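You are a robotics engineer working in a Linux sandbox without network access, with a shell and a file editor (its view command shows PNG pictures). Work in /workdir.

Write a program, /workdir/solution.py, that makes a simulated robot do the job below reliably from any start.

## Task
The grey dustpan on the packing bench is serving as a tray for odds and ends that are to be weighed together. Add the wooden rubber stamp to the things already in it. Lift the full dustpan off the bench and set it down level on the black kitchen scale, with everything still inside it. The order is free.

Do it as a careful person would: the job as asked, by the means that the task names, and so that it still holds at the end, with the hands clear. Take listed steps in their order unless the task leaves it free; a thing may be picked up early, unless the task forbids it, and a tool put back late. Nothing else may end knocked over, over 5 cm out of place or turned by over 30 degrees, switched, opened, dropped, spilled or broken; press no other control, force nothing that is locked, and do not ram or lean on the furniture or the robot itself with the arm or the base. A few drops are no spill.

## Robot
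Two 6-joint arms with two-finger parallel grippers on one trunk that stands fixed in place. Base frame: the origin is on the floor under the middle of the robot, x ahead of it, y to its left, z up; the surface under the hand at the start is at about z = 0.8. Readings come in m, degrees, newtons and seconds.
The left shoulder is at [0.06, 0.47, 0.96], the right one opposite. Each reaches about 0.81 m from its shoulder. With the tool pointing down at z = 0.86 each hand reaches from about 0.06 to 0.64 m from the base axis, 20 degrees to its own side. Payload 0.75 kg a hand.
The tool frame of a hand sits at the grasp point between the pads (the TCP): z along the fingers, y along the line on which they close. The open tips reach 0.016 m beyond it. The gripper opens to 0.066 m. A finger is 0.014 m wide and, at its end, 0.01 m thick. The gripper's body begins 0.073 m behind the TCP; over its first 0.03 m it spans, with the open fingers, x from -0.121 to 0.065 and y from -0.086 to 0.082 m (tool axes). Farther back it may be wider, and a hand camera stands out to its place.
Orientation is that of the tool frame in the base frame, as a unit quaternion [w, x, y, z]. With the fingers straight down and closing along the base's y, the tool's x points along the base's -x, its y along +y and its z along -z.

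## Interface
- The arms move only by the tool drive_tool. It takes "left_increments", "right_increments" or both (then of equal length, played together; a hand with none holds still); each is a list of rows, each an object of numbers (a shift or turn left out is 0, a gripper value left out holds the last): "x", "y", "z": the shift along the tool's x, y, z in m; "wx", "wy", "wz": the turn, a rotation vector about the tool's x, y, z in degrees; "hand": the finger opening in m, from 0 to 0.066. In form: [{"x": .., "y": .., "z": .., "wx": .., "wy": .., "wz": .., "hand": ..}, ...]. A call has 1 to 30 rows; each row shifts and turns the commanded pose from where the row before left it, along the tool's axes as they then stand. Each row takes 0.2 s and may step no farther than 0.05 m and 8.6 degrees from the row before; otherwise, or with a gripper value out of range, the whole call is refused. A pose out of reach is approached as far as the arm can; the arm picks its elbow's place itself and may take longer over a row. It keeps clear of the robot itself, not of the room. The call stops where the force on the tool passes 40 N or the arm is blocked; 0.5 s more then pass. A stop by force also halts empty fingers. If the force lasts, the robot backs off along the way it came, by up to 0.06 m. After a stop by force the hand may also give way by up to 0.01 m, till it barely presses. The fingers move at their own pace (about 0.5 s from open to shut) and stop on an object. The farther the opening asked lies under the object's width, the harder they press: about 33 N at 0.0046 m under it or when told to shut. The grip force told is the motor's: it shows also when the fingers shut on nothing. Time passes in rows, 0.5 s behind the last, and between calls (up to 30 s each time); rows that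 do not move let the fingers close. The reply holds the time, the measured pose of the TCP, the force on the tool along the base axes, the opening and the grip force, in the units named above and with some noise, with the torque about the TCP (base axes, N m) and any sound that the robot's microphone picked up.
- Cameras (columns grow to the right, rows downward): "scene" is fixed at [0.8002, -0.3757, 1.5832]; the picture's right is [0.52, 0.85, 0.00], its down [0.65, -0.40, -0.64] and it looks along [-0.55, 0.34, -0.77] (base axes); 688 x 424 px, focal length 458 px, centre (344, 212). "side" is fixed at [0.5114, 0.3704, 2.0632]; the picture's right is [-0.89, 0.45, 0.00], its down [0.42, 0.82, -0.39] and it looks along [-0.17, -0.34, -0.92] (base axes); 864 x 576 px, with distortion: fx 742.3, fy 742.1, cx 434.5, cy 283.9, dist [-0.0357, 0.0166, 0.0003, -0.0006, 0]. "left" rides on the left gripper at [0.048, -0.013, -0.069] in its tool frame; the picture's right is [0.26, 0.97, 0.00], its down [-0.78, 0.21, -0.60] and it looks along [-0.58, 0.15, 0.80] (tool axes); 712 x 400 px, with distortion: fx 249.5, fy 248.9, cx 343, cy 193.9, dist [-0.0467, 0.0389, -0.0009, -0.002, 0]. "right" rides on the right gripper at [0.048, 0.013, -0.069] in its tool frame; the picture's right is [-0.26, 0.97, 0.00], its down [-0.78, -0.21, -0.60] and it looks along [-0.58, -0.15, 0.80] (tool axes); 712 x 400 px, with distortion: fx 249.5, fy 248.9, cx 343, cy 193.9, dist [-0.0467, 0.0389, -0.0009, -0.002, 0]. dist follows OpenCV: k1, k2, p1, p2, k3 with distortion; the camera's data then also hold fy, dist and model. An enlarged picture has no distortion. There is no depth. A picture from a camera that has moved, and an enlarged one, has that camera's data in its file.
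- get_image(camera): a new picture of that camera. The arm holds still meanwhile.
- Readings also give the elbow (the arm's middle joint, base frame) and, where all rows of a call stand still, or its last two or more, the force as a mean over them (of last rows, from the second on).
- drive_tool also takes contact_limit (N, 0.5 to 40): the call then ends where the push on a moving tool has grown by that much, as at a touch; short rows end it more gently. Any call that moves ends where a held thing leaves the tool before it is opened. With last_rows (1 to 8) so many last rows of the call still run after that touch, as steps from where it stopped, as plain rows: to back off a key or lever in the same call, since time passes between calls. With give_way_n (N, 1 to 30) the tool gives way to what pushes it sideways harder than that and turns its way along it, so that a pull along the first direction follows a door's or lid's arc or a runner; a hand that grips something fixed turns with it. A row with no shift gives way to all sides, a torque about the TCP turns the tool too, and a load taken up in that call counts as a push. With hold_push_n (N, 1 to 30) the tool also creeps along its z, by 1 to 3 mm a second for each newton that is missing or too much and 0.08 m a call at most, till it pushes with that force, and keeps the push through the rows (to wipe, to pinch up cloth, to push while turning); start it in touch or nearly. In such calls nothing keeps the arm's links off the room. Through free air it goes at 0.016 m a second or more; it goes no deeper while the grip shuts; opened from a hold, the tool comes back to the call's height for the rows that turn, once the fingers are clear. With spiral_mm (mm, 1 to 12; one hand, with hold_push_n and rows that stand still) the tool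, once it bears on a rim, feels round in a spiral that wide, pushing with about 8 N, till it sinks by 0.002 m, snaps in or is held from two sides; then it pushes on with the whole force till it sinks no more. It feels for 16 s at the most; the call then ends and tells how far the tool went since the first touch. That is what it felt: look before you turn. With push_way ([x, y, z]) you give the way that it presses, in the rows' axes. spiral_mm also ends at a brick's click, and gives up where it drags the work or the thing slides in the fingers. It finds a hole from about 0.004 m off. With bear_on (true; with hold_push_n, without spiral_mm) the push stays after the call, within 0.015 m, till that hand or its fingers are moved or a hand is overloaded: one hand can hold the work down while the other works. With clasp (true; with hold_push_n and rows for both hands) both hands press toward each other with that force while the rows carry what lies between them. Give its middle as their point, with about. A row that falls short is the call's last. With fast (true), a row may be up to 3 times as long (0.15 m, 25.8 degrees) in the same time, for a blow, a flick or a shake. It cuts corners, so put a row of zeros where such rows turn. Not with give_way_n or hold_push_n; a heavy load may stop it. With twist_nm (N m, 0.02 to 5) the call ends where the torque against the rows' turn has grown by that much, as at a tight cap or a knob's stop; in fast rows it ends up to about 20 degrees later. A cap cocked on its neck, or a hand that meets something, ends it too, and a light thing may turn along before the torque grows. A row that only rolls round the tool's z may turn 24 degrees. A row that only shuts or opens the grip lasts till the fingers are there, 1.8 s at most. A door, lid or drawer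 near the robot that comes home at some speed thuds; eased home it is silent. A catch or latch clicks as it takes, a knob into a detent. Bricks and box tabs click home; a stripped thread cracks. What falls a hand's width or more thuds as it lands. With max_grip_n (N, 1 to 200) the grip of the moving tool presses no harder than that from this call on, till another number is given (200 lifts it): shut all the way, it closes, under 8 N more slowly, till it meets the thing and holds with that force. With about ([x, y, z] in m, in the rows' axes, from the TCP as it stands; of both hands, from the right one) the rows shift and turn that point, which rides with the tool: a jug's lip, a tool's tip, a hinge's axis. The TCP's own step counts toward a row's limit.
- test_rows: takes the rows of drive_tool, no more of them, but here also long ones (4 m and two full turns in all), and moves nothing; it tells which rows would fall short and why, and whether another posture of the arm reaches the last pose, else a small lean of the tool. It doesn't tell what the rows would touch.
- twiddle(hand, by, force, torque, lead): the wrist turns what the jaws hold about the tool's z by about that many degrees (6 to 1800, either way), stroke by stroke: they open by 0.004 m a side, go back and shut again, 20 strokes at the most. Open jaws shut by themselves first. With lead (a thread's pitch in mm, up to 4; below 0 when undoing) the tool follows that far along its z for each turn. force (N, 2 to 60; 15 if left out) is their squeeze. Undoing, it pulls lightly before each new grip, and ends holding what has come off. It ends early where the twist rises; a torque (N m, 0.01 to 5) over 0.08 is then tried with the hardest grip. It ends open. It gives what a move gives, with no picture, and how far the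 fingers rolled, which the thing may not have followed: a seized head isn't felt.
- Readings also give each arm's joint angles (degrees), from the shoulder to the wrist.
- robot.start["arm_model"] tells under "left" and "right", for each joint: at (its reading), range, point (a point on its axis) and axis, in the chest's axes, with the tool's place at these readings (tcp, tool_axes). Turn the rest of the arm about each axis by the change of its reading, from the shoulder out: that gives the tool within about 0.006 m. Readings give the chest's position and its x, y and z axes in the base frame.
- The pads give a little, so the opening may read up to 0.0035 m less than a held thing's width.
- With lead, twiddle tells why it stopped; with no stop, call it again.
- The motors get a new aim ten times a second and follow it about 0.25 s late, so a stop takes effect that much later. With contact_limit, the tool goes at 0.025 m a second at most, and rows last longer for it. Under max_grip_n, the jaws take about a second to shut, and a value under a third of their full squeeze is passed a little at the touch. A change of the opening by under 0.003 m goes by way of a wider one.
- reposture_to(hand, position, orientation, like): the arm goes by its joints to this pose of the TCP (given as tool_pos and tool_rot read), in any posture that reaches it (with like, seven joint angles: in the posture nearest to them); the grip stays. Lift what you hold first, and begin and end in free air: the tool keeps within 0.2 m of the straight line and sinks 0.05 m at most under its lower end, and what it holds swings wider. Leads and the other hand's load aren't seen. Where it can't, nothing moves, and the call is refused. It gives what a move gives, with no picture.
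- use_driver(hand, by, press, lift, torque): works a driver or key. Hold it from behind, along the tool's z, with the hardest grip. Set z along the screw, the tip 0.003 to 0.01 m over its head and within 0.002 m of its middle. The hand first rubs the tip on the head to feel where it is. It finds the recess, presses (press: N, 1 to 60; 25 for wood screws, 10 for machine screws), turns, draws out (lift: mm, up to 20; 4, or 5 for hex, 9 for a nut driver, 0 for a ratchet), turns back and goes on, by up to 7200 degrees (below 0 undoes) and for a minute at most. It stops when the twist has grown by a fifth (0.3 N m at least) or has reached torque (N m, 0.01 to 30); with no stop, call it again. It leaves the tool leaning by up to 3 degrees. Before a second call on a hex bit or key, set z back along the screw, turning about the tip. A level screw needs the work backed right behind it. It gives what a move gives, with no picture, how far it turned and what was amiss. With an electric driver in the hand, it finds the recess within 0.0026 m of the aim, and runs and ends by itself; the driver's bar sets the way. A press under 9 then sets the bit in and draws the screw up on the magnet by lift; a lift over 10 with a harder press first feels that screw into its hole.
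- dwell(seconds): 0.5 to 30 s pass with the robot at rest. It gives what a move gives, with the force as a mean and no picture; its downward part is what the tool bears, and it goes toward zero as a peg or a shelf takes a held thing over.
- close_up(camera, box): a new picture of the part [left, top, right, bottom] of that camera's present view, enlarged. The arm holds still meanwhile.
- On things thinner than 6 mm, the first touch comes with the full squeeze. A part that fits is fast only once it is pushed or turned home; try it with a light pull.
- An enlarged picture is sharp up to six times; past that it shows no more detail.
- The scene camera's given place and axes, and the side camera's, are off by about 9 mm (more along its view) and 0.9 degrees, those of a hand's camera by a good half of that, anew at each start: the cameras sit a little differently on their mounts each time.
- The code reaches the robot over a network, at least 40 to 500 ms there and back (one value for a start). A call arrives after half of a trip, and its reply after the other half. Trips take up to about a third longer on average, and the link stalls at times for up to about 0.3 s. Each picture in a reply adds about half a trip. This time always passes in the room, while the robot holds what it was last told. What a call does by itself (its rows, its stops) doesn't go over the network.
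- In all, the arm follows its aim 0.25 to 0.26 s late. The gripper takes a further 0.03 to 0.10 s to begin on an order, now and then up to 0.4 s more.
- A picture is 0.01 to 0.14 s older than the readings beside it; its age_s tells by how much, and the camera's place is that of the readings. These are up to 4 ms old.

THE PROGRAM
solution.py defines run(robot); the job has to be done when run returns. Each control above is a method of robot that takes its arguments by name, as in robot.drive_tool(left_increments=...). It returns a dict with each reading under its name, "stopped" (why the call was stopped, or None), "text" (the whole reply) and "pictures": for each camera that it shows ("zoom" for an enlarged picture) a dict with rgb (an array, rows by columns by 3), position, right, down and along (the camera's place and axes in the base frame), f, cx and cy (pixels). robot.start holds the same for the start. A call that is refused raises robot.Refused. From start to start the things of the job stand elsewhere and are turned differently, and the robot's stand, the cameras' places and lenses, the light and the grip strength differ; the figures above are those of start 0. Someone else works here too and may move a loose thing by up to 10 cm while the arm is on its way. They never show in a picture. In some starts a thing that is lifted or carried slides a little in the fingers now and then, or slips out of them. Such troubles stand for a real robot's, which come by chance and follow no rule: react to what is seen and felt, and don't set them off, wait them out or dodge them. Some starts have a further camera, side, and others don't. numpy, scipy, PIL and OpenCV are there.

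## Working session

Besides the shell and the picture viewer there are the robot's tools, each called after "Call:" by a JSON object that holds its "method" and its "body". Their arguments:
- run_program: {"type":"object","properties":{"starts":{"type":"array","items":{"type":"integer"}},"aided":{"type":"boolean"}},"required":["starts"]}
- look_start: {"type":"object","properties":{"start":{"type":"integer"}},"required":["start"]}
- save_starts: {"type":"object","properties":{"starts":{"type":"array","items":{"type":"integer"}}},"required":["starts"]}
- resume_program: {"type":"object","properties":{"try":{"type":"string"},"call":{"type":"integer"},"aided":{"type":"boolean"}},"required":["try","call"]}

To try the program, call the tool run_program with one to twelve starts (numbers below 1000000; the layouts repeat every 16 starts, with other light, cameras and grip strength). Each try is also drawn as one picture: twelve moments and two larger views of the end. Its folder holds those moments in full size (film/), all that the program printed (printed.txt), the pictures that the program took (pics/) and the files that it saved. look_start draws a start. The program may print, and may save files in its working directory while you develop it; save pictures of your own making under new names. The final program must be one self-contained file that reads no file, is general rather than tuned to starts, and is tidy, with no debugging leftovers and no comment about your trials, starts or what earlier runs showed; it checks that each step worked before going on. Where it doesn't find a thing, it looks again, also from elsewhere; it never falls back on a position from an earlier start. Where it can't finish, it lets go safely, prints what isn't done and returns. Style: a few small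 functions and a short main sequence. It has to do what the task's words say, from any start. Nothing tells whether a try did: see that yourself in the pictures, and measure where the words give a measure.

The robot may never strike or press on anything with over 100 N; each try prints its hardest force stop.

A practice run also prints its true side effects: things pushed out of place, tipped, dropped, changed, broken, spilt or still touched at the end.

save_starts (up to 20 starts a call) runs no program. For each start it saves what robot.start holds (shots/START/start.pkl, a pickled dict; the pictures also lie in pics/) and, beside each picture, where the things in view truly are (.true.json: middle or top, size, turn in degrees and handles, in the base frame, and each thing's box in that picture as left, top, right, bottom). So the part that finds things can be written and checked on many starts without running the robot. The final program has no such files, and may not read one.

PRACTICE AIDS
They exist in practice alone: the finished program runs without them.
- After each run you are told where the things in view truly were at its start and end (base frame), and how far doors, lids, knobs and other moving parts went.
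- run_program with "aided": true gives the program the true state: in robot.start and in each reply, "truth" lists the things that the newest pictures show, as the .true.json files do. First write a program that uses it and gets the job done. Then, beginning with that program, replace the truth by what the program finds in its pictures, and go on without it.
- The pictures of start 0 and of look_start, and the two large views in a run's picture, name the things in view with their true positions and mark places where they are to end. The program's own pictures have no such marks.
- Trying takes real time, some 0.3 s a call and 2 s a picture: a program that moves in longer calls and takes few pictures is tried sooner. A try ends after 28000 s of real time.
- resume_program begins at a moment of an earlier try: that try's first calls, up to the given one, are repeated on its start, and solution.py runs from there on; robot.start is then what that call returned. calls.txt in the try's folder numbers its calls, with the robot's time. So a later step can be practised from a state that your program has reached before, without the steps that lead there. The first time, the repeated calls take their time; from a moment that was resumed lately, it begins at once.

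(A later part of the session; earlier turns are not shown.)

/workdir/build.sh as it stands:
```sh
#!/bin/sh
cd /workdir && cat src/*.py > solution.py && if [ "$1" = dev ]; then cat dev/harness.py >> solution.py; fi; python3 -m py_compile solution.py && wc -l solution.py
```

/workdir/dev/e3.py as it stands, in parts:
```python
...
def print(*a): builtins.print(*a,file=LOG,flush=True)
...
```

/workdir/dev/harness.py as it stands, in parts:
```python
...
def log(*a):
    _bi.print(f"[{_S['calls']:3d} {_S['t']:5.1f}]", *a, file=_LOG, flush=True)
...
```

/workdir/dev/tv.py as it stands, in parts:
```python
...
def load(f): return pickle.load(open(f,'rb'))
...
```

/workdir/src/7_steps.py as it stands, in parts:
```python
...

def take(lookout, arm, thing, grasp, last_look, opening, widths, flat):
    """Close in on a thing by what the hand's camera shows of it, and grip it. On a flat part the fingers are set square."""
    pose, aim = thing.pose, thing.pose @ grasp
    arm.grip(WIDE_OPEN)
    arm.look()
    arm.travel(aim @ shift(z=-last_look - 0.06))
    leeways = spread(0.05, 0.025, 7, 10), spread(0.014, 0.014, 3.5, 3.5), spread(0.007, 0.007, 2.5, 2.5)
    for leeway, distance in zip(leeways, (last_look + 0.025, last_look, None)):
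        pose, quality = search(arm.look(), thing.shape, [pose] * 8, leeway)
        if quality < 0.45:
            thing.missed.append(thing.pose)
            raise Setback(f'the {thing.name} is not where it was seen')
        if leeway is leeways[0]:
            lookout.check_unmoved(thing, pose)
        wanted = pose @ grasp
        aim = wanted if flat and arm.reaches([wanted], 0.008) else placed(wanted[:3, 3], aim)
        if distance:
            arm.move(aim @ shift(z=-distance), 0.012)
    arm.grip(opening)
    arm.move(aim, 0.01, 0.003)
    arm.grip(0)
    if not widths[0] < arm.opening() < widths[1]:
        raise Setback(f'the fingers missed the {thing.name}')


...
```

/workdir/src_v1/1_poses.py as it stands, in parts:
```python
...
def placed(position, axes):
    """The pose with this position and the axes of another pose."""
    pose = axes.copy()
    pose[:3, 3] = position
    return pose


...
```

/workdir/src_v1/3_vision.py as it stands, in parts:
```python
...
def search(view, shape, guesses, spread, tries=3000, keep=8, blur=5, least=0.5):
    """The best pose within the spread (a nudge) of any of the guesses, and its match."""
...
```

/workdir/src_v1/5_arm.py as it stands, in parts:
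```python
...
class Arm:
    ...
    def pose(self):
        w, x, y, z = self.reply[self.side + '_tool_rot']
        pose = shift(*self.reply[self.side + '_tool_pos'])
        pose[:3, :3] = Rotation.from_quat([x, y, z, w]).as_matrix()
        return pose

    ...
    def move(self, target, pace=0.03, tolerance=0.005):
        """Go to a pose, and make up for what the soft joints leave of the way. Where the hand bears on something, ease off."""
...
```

View /workdir/pics/a.png

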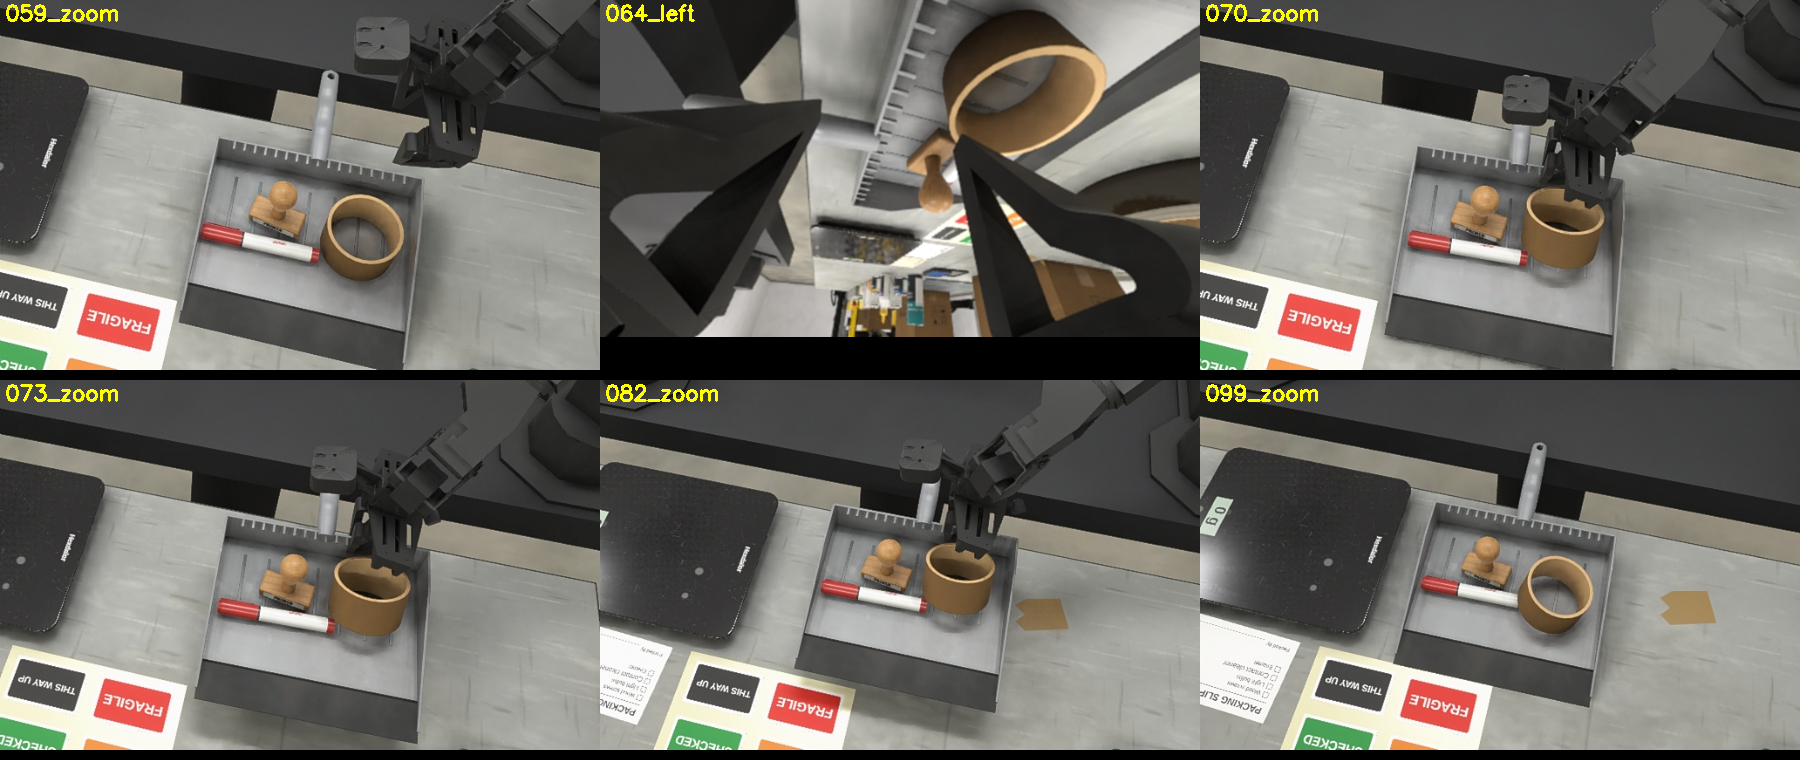

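```bash
cd /workdir; cat > dev/t40.py <<'EOF'
import re,glob,numpy as np
rows=[]
for f in sorted(glob.glob('runs/0*/log.txt')):
    run=int(f.split('/')[1][:3])
    if run<13: continue
    L=open(f).read().split('\n'); last=None; pend=None; lastmove=None
    for l in L:
        m=re.search(r'fit pan \w+ .*TRUE top\[([^\]]*)\] yaw (\S+) tilt (\S+)',l)
        if m:
            top=np.array(eval(m.group(1)))
            if pend and last is not None:
                rows.append((f.split('/')[1],pend[0],(top-last)*1e3,float(m.group(2))-lyaw,pend[1],pend[2])); pend=None
            last=top; lyaw=float(m.group(2))
        m=re.search(r'(left|right) move .* miss=\[([^\]]*)\]',l)
        if m: lastmove=np.array(m.group(2).split(),float)
        m=re.search(r'(left|right) grip 0 moved=\[([^\]]*)\] w=(\S+)',l)
        if m and float(m.group(3))<0.008 and last is not None: pend=(m.group(1),np.array(m.group(2).split(),float)[:3],lastmove[:3])
np.set_printoptions(precision=1,suppress=True,linewidth=200)
for side in ('left','right'):
    R=[r for r in rows if r[1]==side]
    print(side,len(R))
    print(' pan dx',np.sort([r[2][0] for r in R]))
    print(' pan dx - hand dx',np.sort([r[2][0]-r[4][0] for r in R]))
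    print(' miss x',np.sort([r[5][0] for r in R]))
    print(' miss z',np.sort([r[5][2] for r in R]))
    print(' rest (dx - hand dx - miss)',np.sort([r[2][0]-r[4][0]-r[5][0] for r in R]))
EOF
python3 dev/t40.py; python3 - <<'EOF'
import json,glob,numpy as np
for s in range(16):
    t=json.load(open(glob.glob(f'/workdir/shots/{s}/pics/*scene.true.json')[0]))
    t=t if isinstance(t,list) else t.get('things',t)
    d={x['name']:x for x in t}
    if s==0: print(d.get('empty tape core'), d.get('marker pen'))
    try:
        p=np.array(d['dustpan']['top']); 
        print(s,p[:2],[(k[:8],np.round(np.array(d[k].get('centre',d[k].get('top')))[:2]-p[:2],3)) for k in ('empty tape core','marker pen','rubber stamp') if k in d])
    except Exception as e: print(s,e)
EOF
```

```text
left 56
 pan dx [-4. -4. -3. -3. -3. -3. -2. -2. -2. -2. -2. -2. -2. -2. -2. -1. -1. -1. -1. -1.  0.  0.  0.  0.  0.  0.  0.  0.  0.  0.  0.  0.  0.  0.  1.  1.  1.  1.  1.  1.  1.  1.  1.  2.  2.  2.  2.  2.  2.
  3.  4.  6.  6.  6.  6.  7.]
 pan dx - hand dx [-5.5 -3.7 -3.  -2.9 -2.8 -2.8 -2.6 -2.4 -2.1 -2.1 -2.  -1.9 -1.6 -1.5 -1.4 -1.3 -1.3 -0.9 -0.9 -0.5 -0.3 -0.3 -0.2 -0.2 -0.1 -0.1  0.   0.   0.1  0.1  0.3  0.4  0.4  0.7  0.8  0.9  1.   1.2  1.3
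  1.4  1.5  1.6  1.6  1.8  2.   2.   2.3  2.5  2.9  3.9  4.   5.   5.9  6.2  6.7  9.4]
 miss x [-2.5 -2.3 -1.8 -1.5 -1.5 -1.3 -1.2 -1.2 -1.  -0.9 -0.8 -0.8 -0.7 -0.7 -0.7 -0.6 -0.6 -0.5 -0.5 -0.5 -0.4 -0.3 -0.2 -0.2 -0.2 -0.1 -0.1 -0.1 -0.   0.  -0.   0.1  0.1  0.1  0.1  0.2  0.3  0.4  0.5
  0.6  0.7  0.7  0.8  0.8  0.9  1.   1.1  1.2  1.2  1.3  1.5  1.6  1.8  2.   2.3  2.4]
 miss z [-2.4 -1.9 -1.7 -1.3 -1.1 -0.7 -0.5 -0.4 -0.3 -0.3 -0.3 -0.2 -0.2 -0.2 -0.1 -0.1 -0.   0.1  0.1  0.2  0.2  0.2  0.3  0.3  0.3  0.5  0.5  0.6  0.7  0.7  0.8  0.9  0.9  0.9  1.   1.   1.1  1.1  1.1
  1.2  1.4  1.4  1.7  1.9  1.9  2.   2.2  2.2  2.3  2.4  2.4  2.4  2.6  2.6  2.8  8.2]
 rest (dx - hand dx - miss) [-4.9 -3.9 -3.7 -3.1 -3.1 -3.  -2.3 -2.1 -1.8 -1.7 -1.5 -1.4 -1.3 -1.3 -0.9 -0.8 -0.6 -0.5 -0.3 -0.2 -0.2 -0.1  0.   0.   0.1  0.1  0.1  0.2  0.3  0.4  0.5  0.5  0.6  0.7  0.9  0.9  0.9  1.   1.
  1.   1.   1.5  1.6  1.6  2.   2.1  2.2  2.3  2.6  2.9  3.8  4.7  5.1  5.4  6.7  7. ]
right 89
 pan dx [-6. -5. -5. -4. -2. -2. -2. -2. -2. -1. -1. -1. -1. -1. -1. -1. -1. -1. -1. -1.  0.  0.  0.  0.  0.  0.  0.  0.  0.  0.  0.  0.  1.  1.  1.  1.  1.  1.  1.  1.  1.  1.  1.  2.  2.  2.  2.  2.  2.
  2.  2.  2.  2.  2.  2.  2.  2.  2.  2.  2.  2.  2.  2.  3.  3.  3.  3.  3.  3.  3.  3.  4.  4.  4.  4.  4.  4.  4.  4.  5.  5.  5.  5.  5.  5.  5.  5.  6.  7.]
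 pan dx - hand dx [-5.4 -5.1 -4.7 -4.2 -2.2 -2.1 -2.1 -1.8 -1.8 -1.4 -1.3 -1.3 -1.1 -1.  -0.7 -0.6 -0.4 -0.2 -0.2 -0.1 -0.1 -0.1  0.   0.3  0.3  0.4  0.5  0.5  0.5  0.8  0.8  0.8  0.8  0.8  0.9  1.1  1.3  1.4  1.5
  1.5  1.6  1.6  1.6  1.7  1.8  1.8  1.9  2.1  2.1  2.2  2.2  2.3  2.3  2.4  2.4  2.4  2.6  2.6  2.8  2.9  3.   3.1  3.1  3.3  3.3  3.3  3.4  3.7  3.7  3.8  4.1  4.3  4.3  4.4  4.8  4.9  4.9  5.1
  5.4  5.5  5.7  5.8  6.   6.1  6.1  6.5  7.1  7.3  8.2]
 miss x [-2.4 -2.3 -2.1 -2.  -2.  -1.5 -1.4 -1.3 -1.2 -0.8 -0.7 -0.7 -0.6 -0.6 -0.5 -0.5 -0.5 -0.5 -0.4 -0.4 -0.3 -0.3 -0.2 -0.2 -0.2 -0.2 -0.2 -0.1 -0.1 -0.  -0.  -0.  -0.   0.1  0.1  0.2  0.2  0.2  0.2
  0.2  0.2  0.3  0.3  0.3  0.3  0.3  0.3  0.5  0.5  0.5  0.5  0.5  0.6  0.6  0.6  0.7  0.7  0.8  0.9  0.9  0.9  1.   1.   1.   1.   1.   1.1  1.1  1.1  1.2  1.2  1.2  1.2  1.2  1.3  1.3  1.4  1.4
  1.4  1.4  1.4  1.6  1.6  1.6  1.7  1.7  1.9  2.   2.1]
 miss z [-2.1 -1.9 -1.9 -1.7 -1.7 -1.5 -1.5 -1.5 -1.4 -1.3 -1.3 -1.2 -1.2 -1.1 -1.1 -1.1 -0.9 -0.9 -0.9 -0.8 -0.8 -0.8 -0.8 -0.7 -0.6 -0.5 -0.5 -0.4 -0.3 -0.3 -0.3 -0.3 -0.2 -0.2 -0.1  0.   0.1  0.1  0.1
  0.1  0.2  0.2  0.4  0.4  0.6  0.7  0.7  0.7  0.7  0.8  0.8  0.9  1.   1.3  1.3  1.3  1.3  1.4  1.4  1.4  1.5  1.5  1.6  1.6  1.6  1.7  1.8  1.9  1.9  2.   2.   2.1  2.2  2.3  2.3  2.3  2.4  2.5
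  2.5  2.7  2.8  2.9  2.9  3.   3.   3.   3.   3.1  4. ]
 rest (dx - hand dx - miss) [-7.2 -6.7 -4.5 -2.9 -2.  -1.9 -1.7 -1.6 -1.4 -1.4 -1.1 -1.1 -0.9 -0.7 -0.6 -0.6 -0.6 -0.5 -0.5 -0.3 -0.1 -0.1 -0.1 -0.1  0.   0.1  0.2  0.2  0.3  0.3  0.4  0.5  0.5  0.5  0.6  0.6  0.7  0.7  0.8
  0.8  0.8  0.9  0.9  1.   1.1  1.2  1.3  1.3  1.4  1.4  1.6  1.7  1.7  1.8  1.9  1.9  2.   2.1  2.1  2.5  2.5  2.8  2.8  3.2  3.4  3.6  3.8  3.8  3.8  4.1  4.2  4.3  4.3  4.4  4.5  4.6  4.7  4.9
  5.   5.   5.4  5.5  5.6  5.6  6.2  6.2  6.4  6.8  6.9]
{'name': 'empty tape core', 'centre': [0.4, 0.197, 0.828], 'size': [0.084, 0.084, 0.048], 'yaw': -90.0, 'tilt': 0, 'foot_top_z': [0.803, 0.852], 'box': [452, 189, 495, 232]} {'name': 'marker pen', 'centre': [0.425, 0.087, 0.813], 'size': [0.135, 0.02, 0.018], 'yaw': -90.0, 'tilt': 0, 'foot_top_z': [0.804, 0.822], 'box': [414, 227, 467, 260]}
0 'top'
1 'top'
2 'top'
3 'top'
4 'top'
5 'top'
6 'top'
7 'top'
8 'top'
9 'top'
10 'top'
11 'top'
12 'top'
13 'top'
14 'top'
15 'top'
```

```bash
cd /workdir; cat > dev/t41.py <<'EOF'
import re,glob,numpy as np
rows=[]
for f in sorted(glob.glob('runs/0*/log.txt')):
    run=int(f.split('/')[1][:3])
    if run<16: continue
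    L=open(f).read().split('\n'); last=None; pend=None; lastmove=None; hf=None
    for l in L:
        m=re.search(r'fit pan (left|right) q=(\S+) \(([^|]*)\|([^)]*)\)',l)
        if m: hf=np.array(m.group(4).split(),float)
        m=re.search(r'fit pan \w+ .*TRUE top\[([^\]]*)\] yaw (\S+) tilt (\S+)',l)
        if m:
            top=np.array(eval(m.group(1)))
            if pend and last is not None:
                rows.append((f.split('/')[1],pend[0],(top-last)*1e3,pend[1],pend[2],pend[3],lyaw)); pend=None
            last=top; lyaw=float(m.group(2))
        m=re.search(r'(left|right) move .* miss=\[([^\]]*)\]',l)
        if m: lastmove=np.array(m.group(2).split(),float)
        m=re.search(r'(left|right) grip 0 moved=\[([^\]]*)\] w=(\S+)',l)
        if m and float(m.group(3))<0.008 and last is not None: pend=(m.group(1),np.array(m.group(2).split(),float)[:3],lastmove[:3],hf)
np.set_printoptions(precision=2,suppress=True,linewidth=200)
for side in ('left','right',None):
    R=[r for r in rows if side in (None,r[1])]
    e=np.array([r[2][0]-r[3][0]-r[4][0] for r in R]); A=np.array([[1,r[5][0],r[5][1],r[5][2]-r[6]] for r in R])
    c=np.linalg.lstsq(A,e,rcond=None)[0]
    print(side,len(R),'coef',c,'sd',e.std(),'->',(e-A@c).std(),'rot mean',A.mean(0),'sd',A.std(0))
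    c=np.linalg.lstsq(A[:,[0,2]],e,rcond=None)[0]; print('   pitch only',c,(e-A[:,[0,2]]@c).std(), np.sort(e-A[:,[0,2]]@c)[[0,1,2,-3,-2,-1]])
EOF
python3 dev/t41.py
```

```text
left 32 coef [ 1.12  0.85 -0.92  0.33] sd 2.7856338344037592 -> 1.6287576671053379 rot mean [ 1.   -1.86 -0.13  2.17] sd [0.   2.39 2.49 4.56]
   pitch only [ 0.27 -0.76] 2.046360783938339 [-5.24 -4.69 -3.73  3.39  3.78  3.78]
right 40 coef [ 0.21 -0.67 -1.77 -0.62] sd 3.1437229124081556 -> 1.2500065723994482 rot mean [ 1.    1.47 -0.56 -2.03] sd [0.   1.62 1.72 2.47]
   pitch only [ 0.58 -1.58] 1.5991039023408105 [-2.95 -2.46 -2.13  3.02  3.56  3.7 ]
None 72 coef [ 0.59  0.37 -1.14  0.18] sd 3.0400401536496973 -> 1.9454292278283565 rot mean [ 1.   -0.01 -0.37 -0.16] sd [0.   2.6  2.11 4.12]
   pitch only [ 0.58 -1.08] 2.019023907272049 [-7.44 -7.09 -3.43  3.52  3.61  3.8 ]
```

```bash
cd /workdir; python3 - <<'EOF'
p='src/7_steps.py'; s=open(p).read()
s=s.replace('''def take(lookout, arm, thing''','''def trued(arm, aim, seen, known):
    """An aim taken from the hand's camera, mended for the way there. The hand leans otherwise than it reads,
    by as much as a thing's seen pose is turned from its known one."""
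    here = arm.pose()[:3, 3]
    return placed(here + known[:3, :3] @ seen[:3, :3].T @ (aim[:3, 3] - here), aim)


def take(lookout, arm, thing''',1)
s=s.replace('''    arm.move(aim, 0.01, 0.003)
''','''    arm.move(trued(arm, aim, pose, thing.pose) if flat else aim, 0.01, 0.003)
''')
open(p,'w').write(s)
EOF
./build.sh dev
```

```text
1058 solution.py
```

Call:
{"method": "run_program", "body": {"starts": [1000,1011,200,143,112,25,4,10], "aided": true}}

```text
start 1000: the program ran to its end; ended at 183 s after 137 calls; force stops 0; side effects: none; picture: runs/027_start1000/film.png
truly, at the start (base frame, m): rubber stamp middle [0.476, -0.095, 0.839], turned -12.0 degrees; dustpan top [0.4, 0.137, 0.805], turned 0.0 degrees; dustpan middle [0.362, 0.137, 0.832], turned 0.0 degrees; kitchen scale pan top [0.375, -0.282, 0.824], turned 0.0 degrees; empty tape core middle [0.4, 0.198, 0.828], turned -90.0 degrees; marker pen middle [0.425, 0.087, 0.813], turned -90.0 degrees; kitchen scale middle [0.375, -0.3, 0.812], turned 0.0 degrees; this way up label middle [0.548, -0.153, 0.801], turned -90.0 degrees; fragile label middle [0.548, -0.047, 0.801], turned -90.0 degrees; kitchen scale tare button middle [0.453, -0.406, 0.825], slid to -0.0 (shut 0.0, open 0.002); label backing sheet middle [0.585, -0.1, 0.8], turned -90.0 degrees; sponge middle [0.57, 0.34, 0.816]; packing slip middle [0.56, -0.312, 0.8]; checked label middle [0.621, -0.153, 0.801], turned -90.0 degrees; heavy label middle [0.621, -0.047, 0.801], turned -90.0 degrees; spare tape roll middle [0.705, 0.11, 0.824], turned -90.0 degrees
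truly, at the end (base frame, m): rubber stamp middle [0.361, -0.295, 0.867], turned 92.0 degrees; dustpan top [0.374, -0.26, 0.829], turned 1.0 degrees; dustpan middle [0.336, -0.261, 0.856], turned 1.0 degrees; kitchen scale pan top [0.375, -0.282, 0.824], turned 0.0 degrees; marker pen middle [0.398, -0.306, 0.837], turned -89.0 degrees; kitchen scale tare button middle [0.453, -0.406, 0.825], slid to -0.0 (shut 0.0, open 0.002); kitchen scale middle [0.375, -0.3, 0.812], turned 0.0 degrees; empty tape core middle [0.37, -0.202, 0.852], turned -91.0 degrees
truly, parts that move: kitchen scale tare button slides from 0 (shut) to 2 (open) mm: -0 at the start, -0 to -0 on the way, -0 at the end
Done: the dustpan is on the scale, with the stamp and its other things in it.

start 1011: the program ran to its end; ended at 245 s after 161 calls; force stops 0; side effects: none; picture: runs/027_start1011/film.png
truly, at the start (base frame, m): rubber stamp middle [0.468, -0.102, 0.839], turned 81.0 degrees; dustpan top [0.45, 0.137, 0.805], turned 0.0 degrees; dustpan middle [0.412, 0.137, 0.832], turned 0.0 degrees; kitchen scale pan top [0.425, -0.282, 0.824], turned 0.0 degrees; empty tape core middle [0.45, 0.198, 0.828], turned -90.0 degrees; marker pen middle [0.475, 0.087, 0.813], turned -90.0 degrees; kitchen scale middle [0.425, -0.3, 0.812], turned 0.0 degrees; kitchen scale tare button middle [0.503, -0.406, 0.825], slid to -0.0 (shut 0.0, open 0.002); this way up label middle [0.598, -0.153, 0.801], turned -90.0 degrees; fragile label middle [0.598, -0.047, 0.801], turned -90.0 degrees; label backing sheet middle [0.635, -0.1, 0.8], turned -90.0 degrees; packing slip middle [0.61, -0.312, 0.8]
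truly, at the end (base frame, m): rubber stamp middle [0.413, -0.288, 0.867], turned 94.0 degrees; dustpan top [0.425, -0.262, 0.829], turned 0.0 degrees; dustpan middle [0.387, -0.261, 0.856], turned 0.0 degrees; kitchen scale pan top [0.425, -0.282, 0.824], turned 0.0 degrees; marker pen middle [0.453, -0.309, 0.837], turned -89.0 degrees; kitchen scale middle [0.425, -0.3, 0.812], turned 0.0 degrees; kitchen scale tare button middle [0.503, -0.406, 0.825], slid to -0.0 (shut 0.0, open 0.002); empty tape core middle [0.428, -0.2, 0.852], turned -92.0 degrees
truly, parts that move: kitchen scale tare button slides from 0 (shut) to 2 (open) mm: -0 at the start, -0 to -0 on the way, -0 at the end; top desk pedestal drawer slides from 0 (shut) to 455 (open) mm: 0 at the start, 0 to 0 on the way, 0 at the end
Looking again, since the dustpan slid in the fingers.
Looking again, since the dustpan slid in the fingers.
Done: the dustpan is on the scale, with the stamp and its other things in it.

start 200: the program ran to its end; ended at 173 s after 135 calls; force stops 0; side effects: none; picture: runs/027_start200/film.png
truly, at the start (base frame, m): rubber stamp middle [0.476, -0.095, 0.839], turned -12.0 degrees; dustpan top [0.4, 0.137, 0.805], turned 0.0 degrees; dustpan middle [0.362, 0.137, 0.832], turned 0.0 degrees; kitchen scale pan top [0.375, -0.282, 0.824], turned 0.0 degrees; empty tape core middle [0.4, 0.197, 0.828], turned -90.0 degrees; marker pen middle [0.425, 0.087, 0.813], turned -90.0 degrees; kitchen scale middle [0.375, -0.3, 0.812], turned 0.0 degrees; this way up label middle [0.548, -0.153, 0.801], turned -90.0 degrees; fragile label middle [0.548, -0.047, 0.801], turned -90.0 degrees; kitchen scale tare button middle [0.453, -0.406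, 0.825], slid to -0.0 (shut 0.0, open 0.002); label backing sheet middle [0.585, -0.1, 0.8], turned -90.0 degrees; packing slip middle [0.56, -0.312, 0.8]; checked label middle [0.621, -0.153, 0.801], turned -90.0 degrees; sponge middle [0.57, 0.34, 0.816]; heavy label middle [0.621, -0.047, 0.801], turned -90.0 degrees; spare tape roll middle [0.705, 0.11, 0.824], turned -90.0 degrees
truly, at the end (base frame, m): rubber stamp middle [0.344, -0.304, 0.866], turned 91.0 degrees; dustpan top [0.373, -0.262, 0.829], turned -1.0 degrees; dustpan middle [0.335, -0.261, 0.856], turned -1.0 degrees; kitchen scale pan top [0.375, -0.282, 0.824], turned 0.0 degrees; marker pen middle [0.397, -0.312, 0.837], turned -90.0 degrees; kitchen scale tare button middle [0.453, -0.406, 0.825], slid to -0.0 (shut 0.0, open 0.002); kitchen scale middle [0.375, -0.3, 0.812], turned 0.0 degrees; empty tape core middle [0.374, -0.202, 0.852], turned -90.0 degrees
truly, parts that move: kitchen scale tare button slides from 0 (shut) to 2 (open) mm: -0 at the start, -0 to -0 on the way, -0 at the end
Done: the dustpan is on the scale, with the stamp and its other things in it.

start 143: the program ran to its end; ended at 378 s after 263 calls; force stops 0; side effects: none; picture: runs/027_start143/film.png
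truly, at the start (base frame, m): rubber stamp middle [0.428, -0.045, 0.839], turned -38.0 degrees; dustpan top [0.4, 0.187, 0.805], turned 0.0 degrees; dustpan middle [0.362, 0.187, 0.832], turned 0.0 degrees; kitchen scale pan top [0.375, -0.232, 0.824], turned 0.0 degrees; kitchen scale middle [0.375, -0.25, 0.812], turned 0.0 degrees; empty tape core middle [0.4, 0.248, 0.828], turned -90.0 degrees; marker pen middle [0.425, 0.137, 0.813], turned -90.0 degrees; this way up label middle [0.548, -0.103, 0.801], turned -90.0 degrees; fragile label middle [0.548, 0.003, 0.801], turned -90.0 degrees; label backing sheet middle [0.585, -0.05, 0.8], turned -90.0 degrees; kitchen scale tare button middle [0.453, -0.356, 0.825], slid to -0.0 (shut 0.0, open 0.002); packing slip middle [0.56, -0.262, 0.8]; checked label middle [0.621, -0.103, 0.801], turned -90.0 degrees; heavy label middle [0.621, 0.003, 0.801], turned -90.0 degrees; sponge middle [0.57, 0.39, 0.816]; packing slip middle [0.56, -0.425, 0.8]
truly, at the end (base frame, m): rubber stamp middle [0.399, -0.243, 0.853], turned -84.0 degrees; dustpan top [0.376, -0.206, 0.829], turned 0.0 degrees; dustpan middle [0.338, -0.206, 0.856], turned 0.0 degrees; kitchen scale pan top [0.375, -0.232, 0.824], turned 0.0 degrees; kitchen scale tare button middle [0.453, -0.356, 0.825], slid to -0.0 (shut 0.0, open 0.002); marker pen middle [0.399, -0.257, 0.837], turned -90.0 degrees; kitchen scale middle [0.375, -0.25, 0.812], turned 0.0 degrees
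truly, parts that move: kitchen scale tare button slides from 0 (shut) to 2 (open) mm: -0 at the start, -0 to -0 on the way, -0 at the end
Looking again, since the dustpan slid in the fingers.
Looking again, since the dustpan slipped out of the fingers.
Looking again, since the dustpan slid in the fingers.
Looking again, since the dustpan slipped out of the fingers.
Done: the dustpan is on the scale, with the stamp and its other things in it.

start 112: the program ran to its end; ended at 258 s after 151 calls; force stops 0; side effects: none; picture: runs/027_start112/film.png
truly, at the start (base frame, m): rubber stamp middle [0.363, -0.114, 0.839], turned -146.0 degrees; dustpan top [0.4, 0.137, 0.805], turned 0.0 degrees; dustpan middle [0.362, 0.137, 0.832], turned 0.0 degrees; kitchen scale pan top [0.375, -0.282, 0.824], turned 0.0 degrees; empty tape core middle [0.4, 0.197, 0.828], turned -90.0 degrees; marker pen middle [0.425, 0.087, 0.813], turned -90.0 degrees; kitchen scale middle [0.375, -0.3, 0.812], turned 0.0 degrees; kitchen scale tare button middle [0.453, -0.406, 0.825], slid to -0.0 (shut 0.0, open 0.002); fragile label middle [0.548, -0.047, 0.801], turned -90.0 degrees; this way up label middle [0.548, -0.153, 0.801], turned -90.0 degrees; packing slip middle [0.56, -0.312, 0.8]; label backing sheet middle [0.585, -0.1, 0.8], turned -90.0 degrees; checked label middle [0.621, -0.153, 0.801], turned -90.0 degrees; heavy label middle [0.621, -0.047, 0.801], turned -90.0 degrees; sponge middle [0.57, 0.34, 0.816]; spare tape roll middle [0.705, 0.11, 0.824], turned -90.0 degrees
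truly, at the end (base frame, m): rubber stamp middle [0.349, -0.249, 0.843], turned -128.0 degrees; dustpan top [0.376, -0.257, 0.829], turned 0.0 degrees; dustpan middle [0.339, -0.257, 0.856], turned 0.0 degrees; kitchen scale pan top [0.375, -0.282, 0.824], turned 0.0 degrees; kitchen scale tare button middle [0.453, -0.406, 0.825], slid to -0.0 (shut 0.0, open 0.002); kitchen scale middle [0.375, -0.3, 0.812], turned 0.0 degrees; marker pen middle [0.438, -0.297, 0.836], turned -85.0 degrees; empty tape core middle [0.375, -0.193, 0.852], turned -89.0 degrees
truly, parts that move: kitchen scale tare button slides from 0 (shut) to 2 (open) mm: -0 at the start, -0 to -0 on the way, -0 at the end
Done: the dustpan is on the scale, with the stamp and its other things in it.

start 25: the program ran to its end; ended at 189 s after 133 calls; force stops 0; side effects: none; picture: runs/027_start25/film.png
truly, at the start (base frame, m): rubber stamp middle [0.459, -0.071, 0.839], turned -13.0 degrees; dustpan top [0.45, 0.137, 0.805], turned 0.0 degrees; dustpan middle [0.412, 0.137, 0.832], turned 0.0 degrees; kitchen scale pan top [0.425, -0.282, 0.824], turned 0.0 degrees; kitchen scale middle [0.425, -0.3, 0.812], turned 0.0 degrees; kitchen scale tare button middle [0.503, -0.406, 0.825], slid to -0.0 (shut 0.0, open 0.002); packing slip middle [0.61, -0.312, 0.8]; this way up label middle [0.598, -0.153, 0.801], turned -90.0 degrees; empty tape core middle [0.45, 0.198, 0.828], turned -90.0 degrees; marker pen middle [0.475, 0.087, 0.813], turned -90.0 degrees; label backing sheet middle [0.635, -0.1, 0.8], turned -90.0 degrees; fragile label middle [0.598, -0.047, 0.801], turned -90.0 degrees; checked label middle [0.671, -0.153, 0.801], turned -90.0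 degrees; packing slip middle [0.61, -0.475, 0.8]; heavy label middle [0.671, -0.047, 0.801], turned -90.0 degrees
truly, at the end (base frame, m): rubber stamp middle [0.424, -0.297, 0.867], turned -87.0 degrees; dustpan top [0.423, -0.26, 0.829], turned 0.0 degrees; dustpan middle [0.385, -0.26, 0.856], turned 0.0 degrees; kitchen scale pan top [0.425, -0.282, 0.824], turned 0.0 degrees; marker pen middle [0.448, -0.31, 0.837], turned -90.0 degrees; kitchen scale middle [0.425, -0.3, 0.812], turned 0.0 degrees; kitchen scale tare button middle [0.503, -0.406, 0.825], slid to -0.0 (shut 0.0, open 0.002); empty tape core middle [0.422, -0.2, 0.852], turned -90.0 degrees
truly, parts that move: kitchen scale tare button slides from 0 (shut) to 2 (open) mm: -0 at the start, -0 to -0 on the way, -0 at the end
Done: the dustpan is on the scale, with the stamp and its other things in it.

start 4: the program ran to its end; ended at 206 s after 140 calls; force stops 0; side effects: none; picture: runs/027_start4/film.png
truly, at the start (base frame, m): rubber stamp middle [0.442, 0.011, 0.839], turned -22.0 degrees; dustpan top [0.45, 0.187, 0.805], turned 0.0 degrees; dustpan middle [0.412, 0.187, 0.832], turned 0.0 degrees; kitchen scale pan top [0.425, -0.232, 0.824], turned 0.0 degrees; empty tape core middle [0.45, 0.248, 0.828], turned -90.0 degrees; kitchen scale middle [0.425, -0.25, 0.812], turned 0.0 degrees; marker pen middle [0.475, 0.137, 0.813], turned -90.0 degrees; kitchen scale tare button middle [0.503, -0.356, 0.825], slid to -0.0 (shut 0.0, open 0.002); this way up label middle [0.598, -0.103, 0.801], turned -90.0 degrees; fragile label middle [0.598, 0.003, 0.801], turned -90.0 degrees; packing slip middle [0.61, -0.262, 0.8]; label backing sheet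 middle [0.635, -0.05, 0.8], turned -90.0 degrees; sponge middle [0.62, 0.39, 0.816]; checked label middle [0.671, -0.103, 0.801], turned -90.0 degrees; heavy label middle [0.671, 0.003, 0.801], turned -90.0 degrees
truly, at the end (base frame, m): rubber stamp middle [0.43, -0.203, 0.867], turned -88.0 degrees; dustpan top [0.426, -0.205, 0.829], turned 1.0 degrees; dustpan middle [0.388, -0.205, 0.856], turned 1.0 degrees; kitchen scale pan top [0.425, -0.232, 0.824], turned 0.0 degrees; kitchen scale tare button middle [0.503, -0.356, 0.825], slid to -0.0 (shut 0.0, open 0.002); marker pen middle [0.455, -0.254, 0.837], turned -90.0 degrees; kitchen scale middle [0.425, -0.25, 0.812], turned 0.0 degrees
truly, parts that move: kitchen scale tare button slides from 0 (shut) to 2 (open) mm: -0 at the start, -0 to -0 on the way, -0 at the end; top desk pedestal drawer slides from 0 (shut) to 455 (open) mm: 0 at the start, 0 to 0 on the way, 0 at the end
Done: the dustpan is on the scale, with the stamp and its other things in it.

start 10: the program ran to its end; ended at 176 s after 134 calls; force stops 0; side effects: none; picture: runs/027_start10/film.png
truly, at the start (base frame, m): rubber stamp middle [0.472, -0.15, 0.839], turned 140.0 degrees; dustpan top [0.4, 0.087, 0.805], turned 0.0 degrees; dustpan middle [0.362, 0.087, 0.832], turned 0.0 degrees; kitchen scale pan top [0.375, -0.332, 0.824], turned 0.0 degrees; kitchen scale middle [0.375, -0.35, 0.812], turned 0.0 degrees; empty tape core middle [0.4, 0.147, 0.828], turned -90.0 degrees; kitchen scale tare button middle [0.453, -0.456, 0.825], slid to -0.0 (shut 0.0, open 0.002); marker pen middle [0.425, 0.037, 0.813], turned -90.0 degrees; packing slip middle [0.56, -0.362, 0.8]; this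 way up label middle [0.548, -0.203, 0.801], turned -90.0 degrees; label backing sheet middle [0.585, -0.15, 0.8], turned -90.0 degrees; checked label middle [0.621, -0.203, 0.801], turned -90.0 degrees; packing slip middle [0.56, -0.525, 0.8]; fragile label middle [0.548, -0.097, 0.801], turned -90.0 degrees; heavy label middle [0.621, -0.097, 0.801], turned -90.0 degrees; sponge middle [0.57, 0.29, 0.816]
truly, at the end (base frame, m): rubber stamp middle [0.36, -0.34, 0.867], turned 93.0 degrees; dustpan top [0.378, -0.31, 0.829], turned -1.0 degrees; dustpan middle [0.341, -0.309, 0.856], turned -1.0 degrees; kitchen scale pan top [0.375, -0.332, 0.824], turned 0.0 degrees; marker pen middle [0.397, -0.359, 0.836], turned -90.0 degrees; kitchen scale middle [0.375, -0.35, 0.812], turned 0.0 degrees; kitchen scale tare button middle [0.453, -0.456, 0.825], slid to -0.0 (shut 0.0, open 0.002); empty tape core middle [0.379, -0.25, 0.852], turned -91.0 degrees
truly, parts that move: kitchen scale tare button slides from 0 (shut) to 2 (open) mm: -0 at the start, -0 to -0 on the way, -0 at the end; top desk pedestal drawer slides from 0 (shut) to 455 (open) mm: 0 at the start, 0 to 0 on the way, 0 at the end
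Looking again, since the dustpan slid in the fingers.
Done: the dustpan is on the scale, with the stamp and its other things in it.
```

```bash
cd /workdir; sed -i 's/if run<16: continue/if run<27: continue/' dev/t41.py; python3 dev/t41.py; python3 dev/sm.py 027 q
```

```text
left 10 coef [ 1.35  1.22 -0.58  0.45] sd 3.190376153371263 -> 0.8822413534110488 rot mean [ 1.   -3.16  0.64  3.11] sd [0.   3.21 2.36 4.1 ]
   pitch only [-0.97 -0.75] 2.656190717430114 [-3.48 -3.25 -2.58  2.8   2.82  3.22]
right 11 coef [ 0.3   0.01 -0.56  0.12] sd 1.4371689342086928 -> 0.945032994883755 rot mean [ 1.    1.37 -0.85 -3.18] sd [0.   2.7  1.75 2.34]
   pitch only [-0.11 -0.6 ] 0.9807703887086963 [-2.15 -0.89 -0.55  1.05  1.17  1.27]
None 21 coef [-0.22  0.42 -0.62  0.1 ] sd 2.6043222402509585 -> 1.6282780121218248 rot mean [ 1.   -0.79 -0.14 -0.19] sd [0.   3.72 2.19 4.56]
   pitch only [-0.59 -0.76] 2.008037024074387 [-3.85 -3.62 -2.95  2.44  2.44  2.85]
027_start10 [134 173.7] RRR pan0.60 scale0.64 stamp0.38 stampH0.68 panH0.63  tilt 1
027_start1000 [137 180.5] RLR pan0.65 scale0.79 stamp0.42 stampH0.55 panH0.61  tilt 2 its 39
027_start1011 [161 241.2] RLRR pan0.57 scale0.60 stamp0.35 stampH0.64 panH0.64 side tilt 9
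027_start112 [151 242.8] LLR pan0.66 scale0.82 stamp0.09 stampH0.34 panH0.70 side tilt 1
027_start143 [263 369.6] LLLLLRR pan0.38 scale0.86 stamp0.11 stampH0.67 panH0.62  tilt 5 ('197', 35) ('224', 15) its 68
027_start200 [135 171.0] RLR pan0.66 scale0.80 stamp0.39 stampH0.66 panH0.65  tilt 4
027_start25 [133 185.8] LLR pan0.70 scale0.81 stamp0.16 stampH0.59 panH0.63  tilt 4
027_start4 [140 202.8] LLR pan0.68 scale0.84 stamp0.04 stampH0.66 panH0.63  tilt 4 its 99
```

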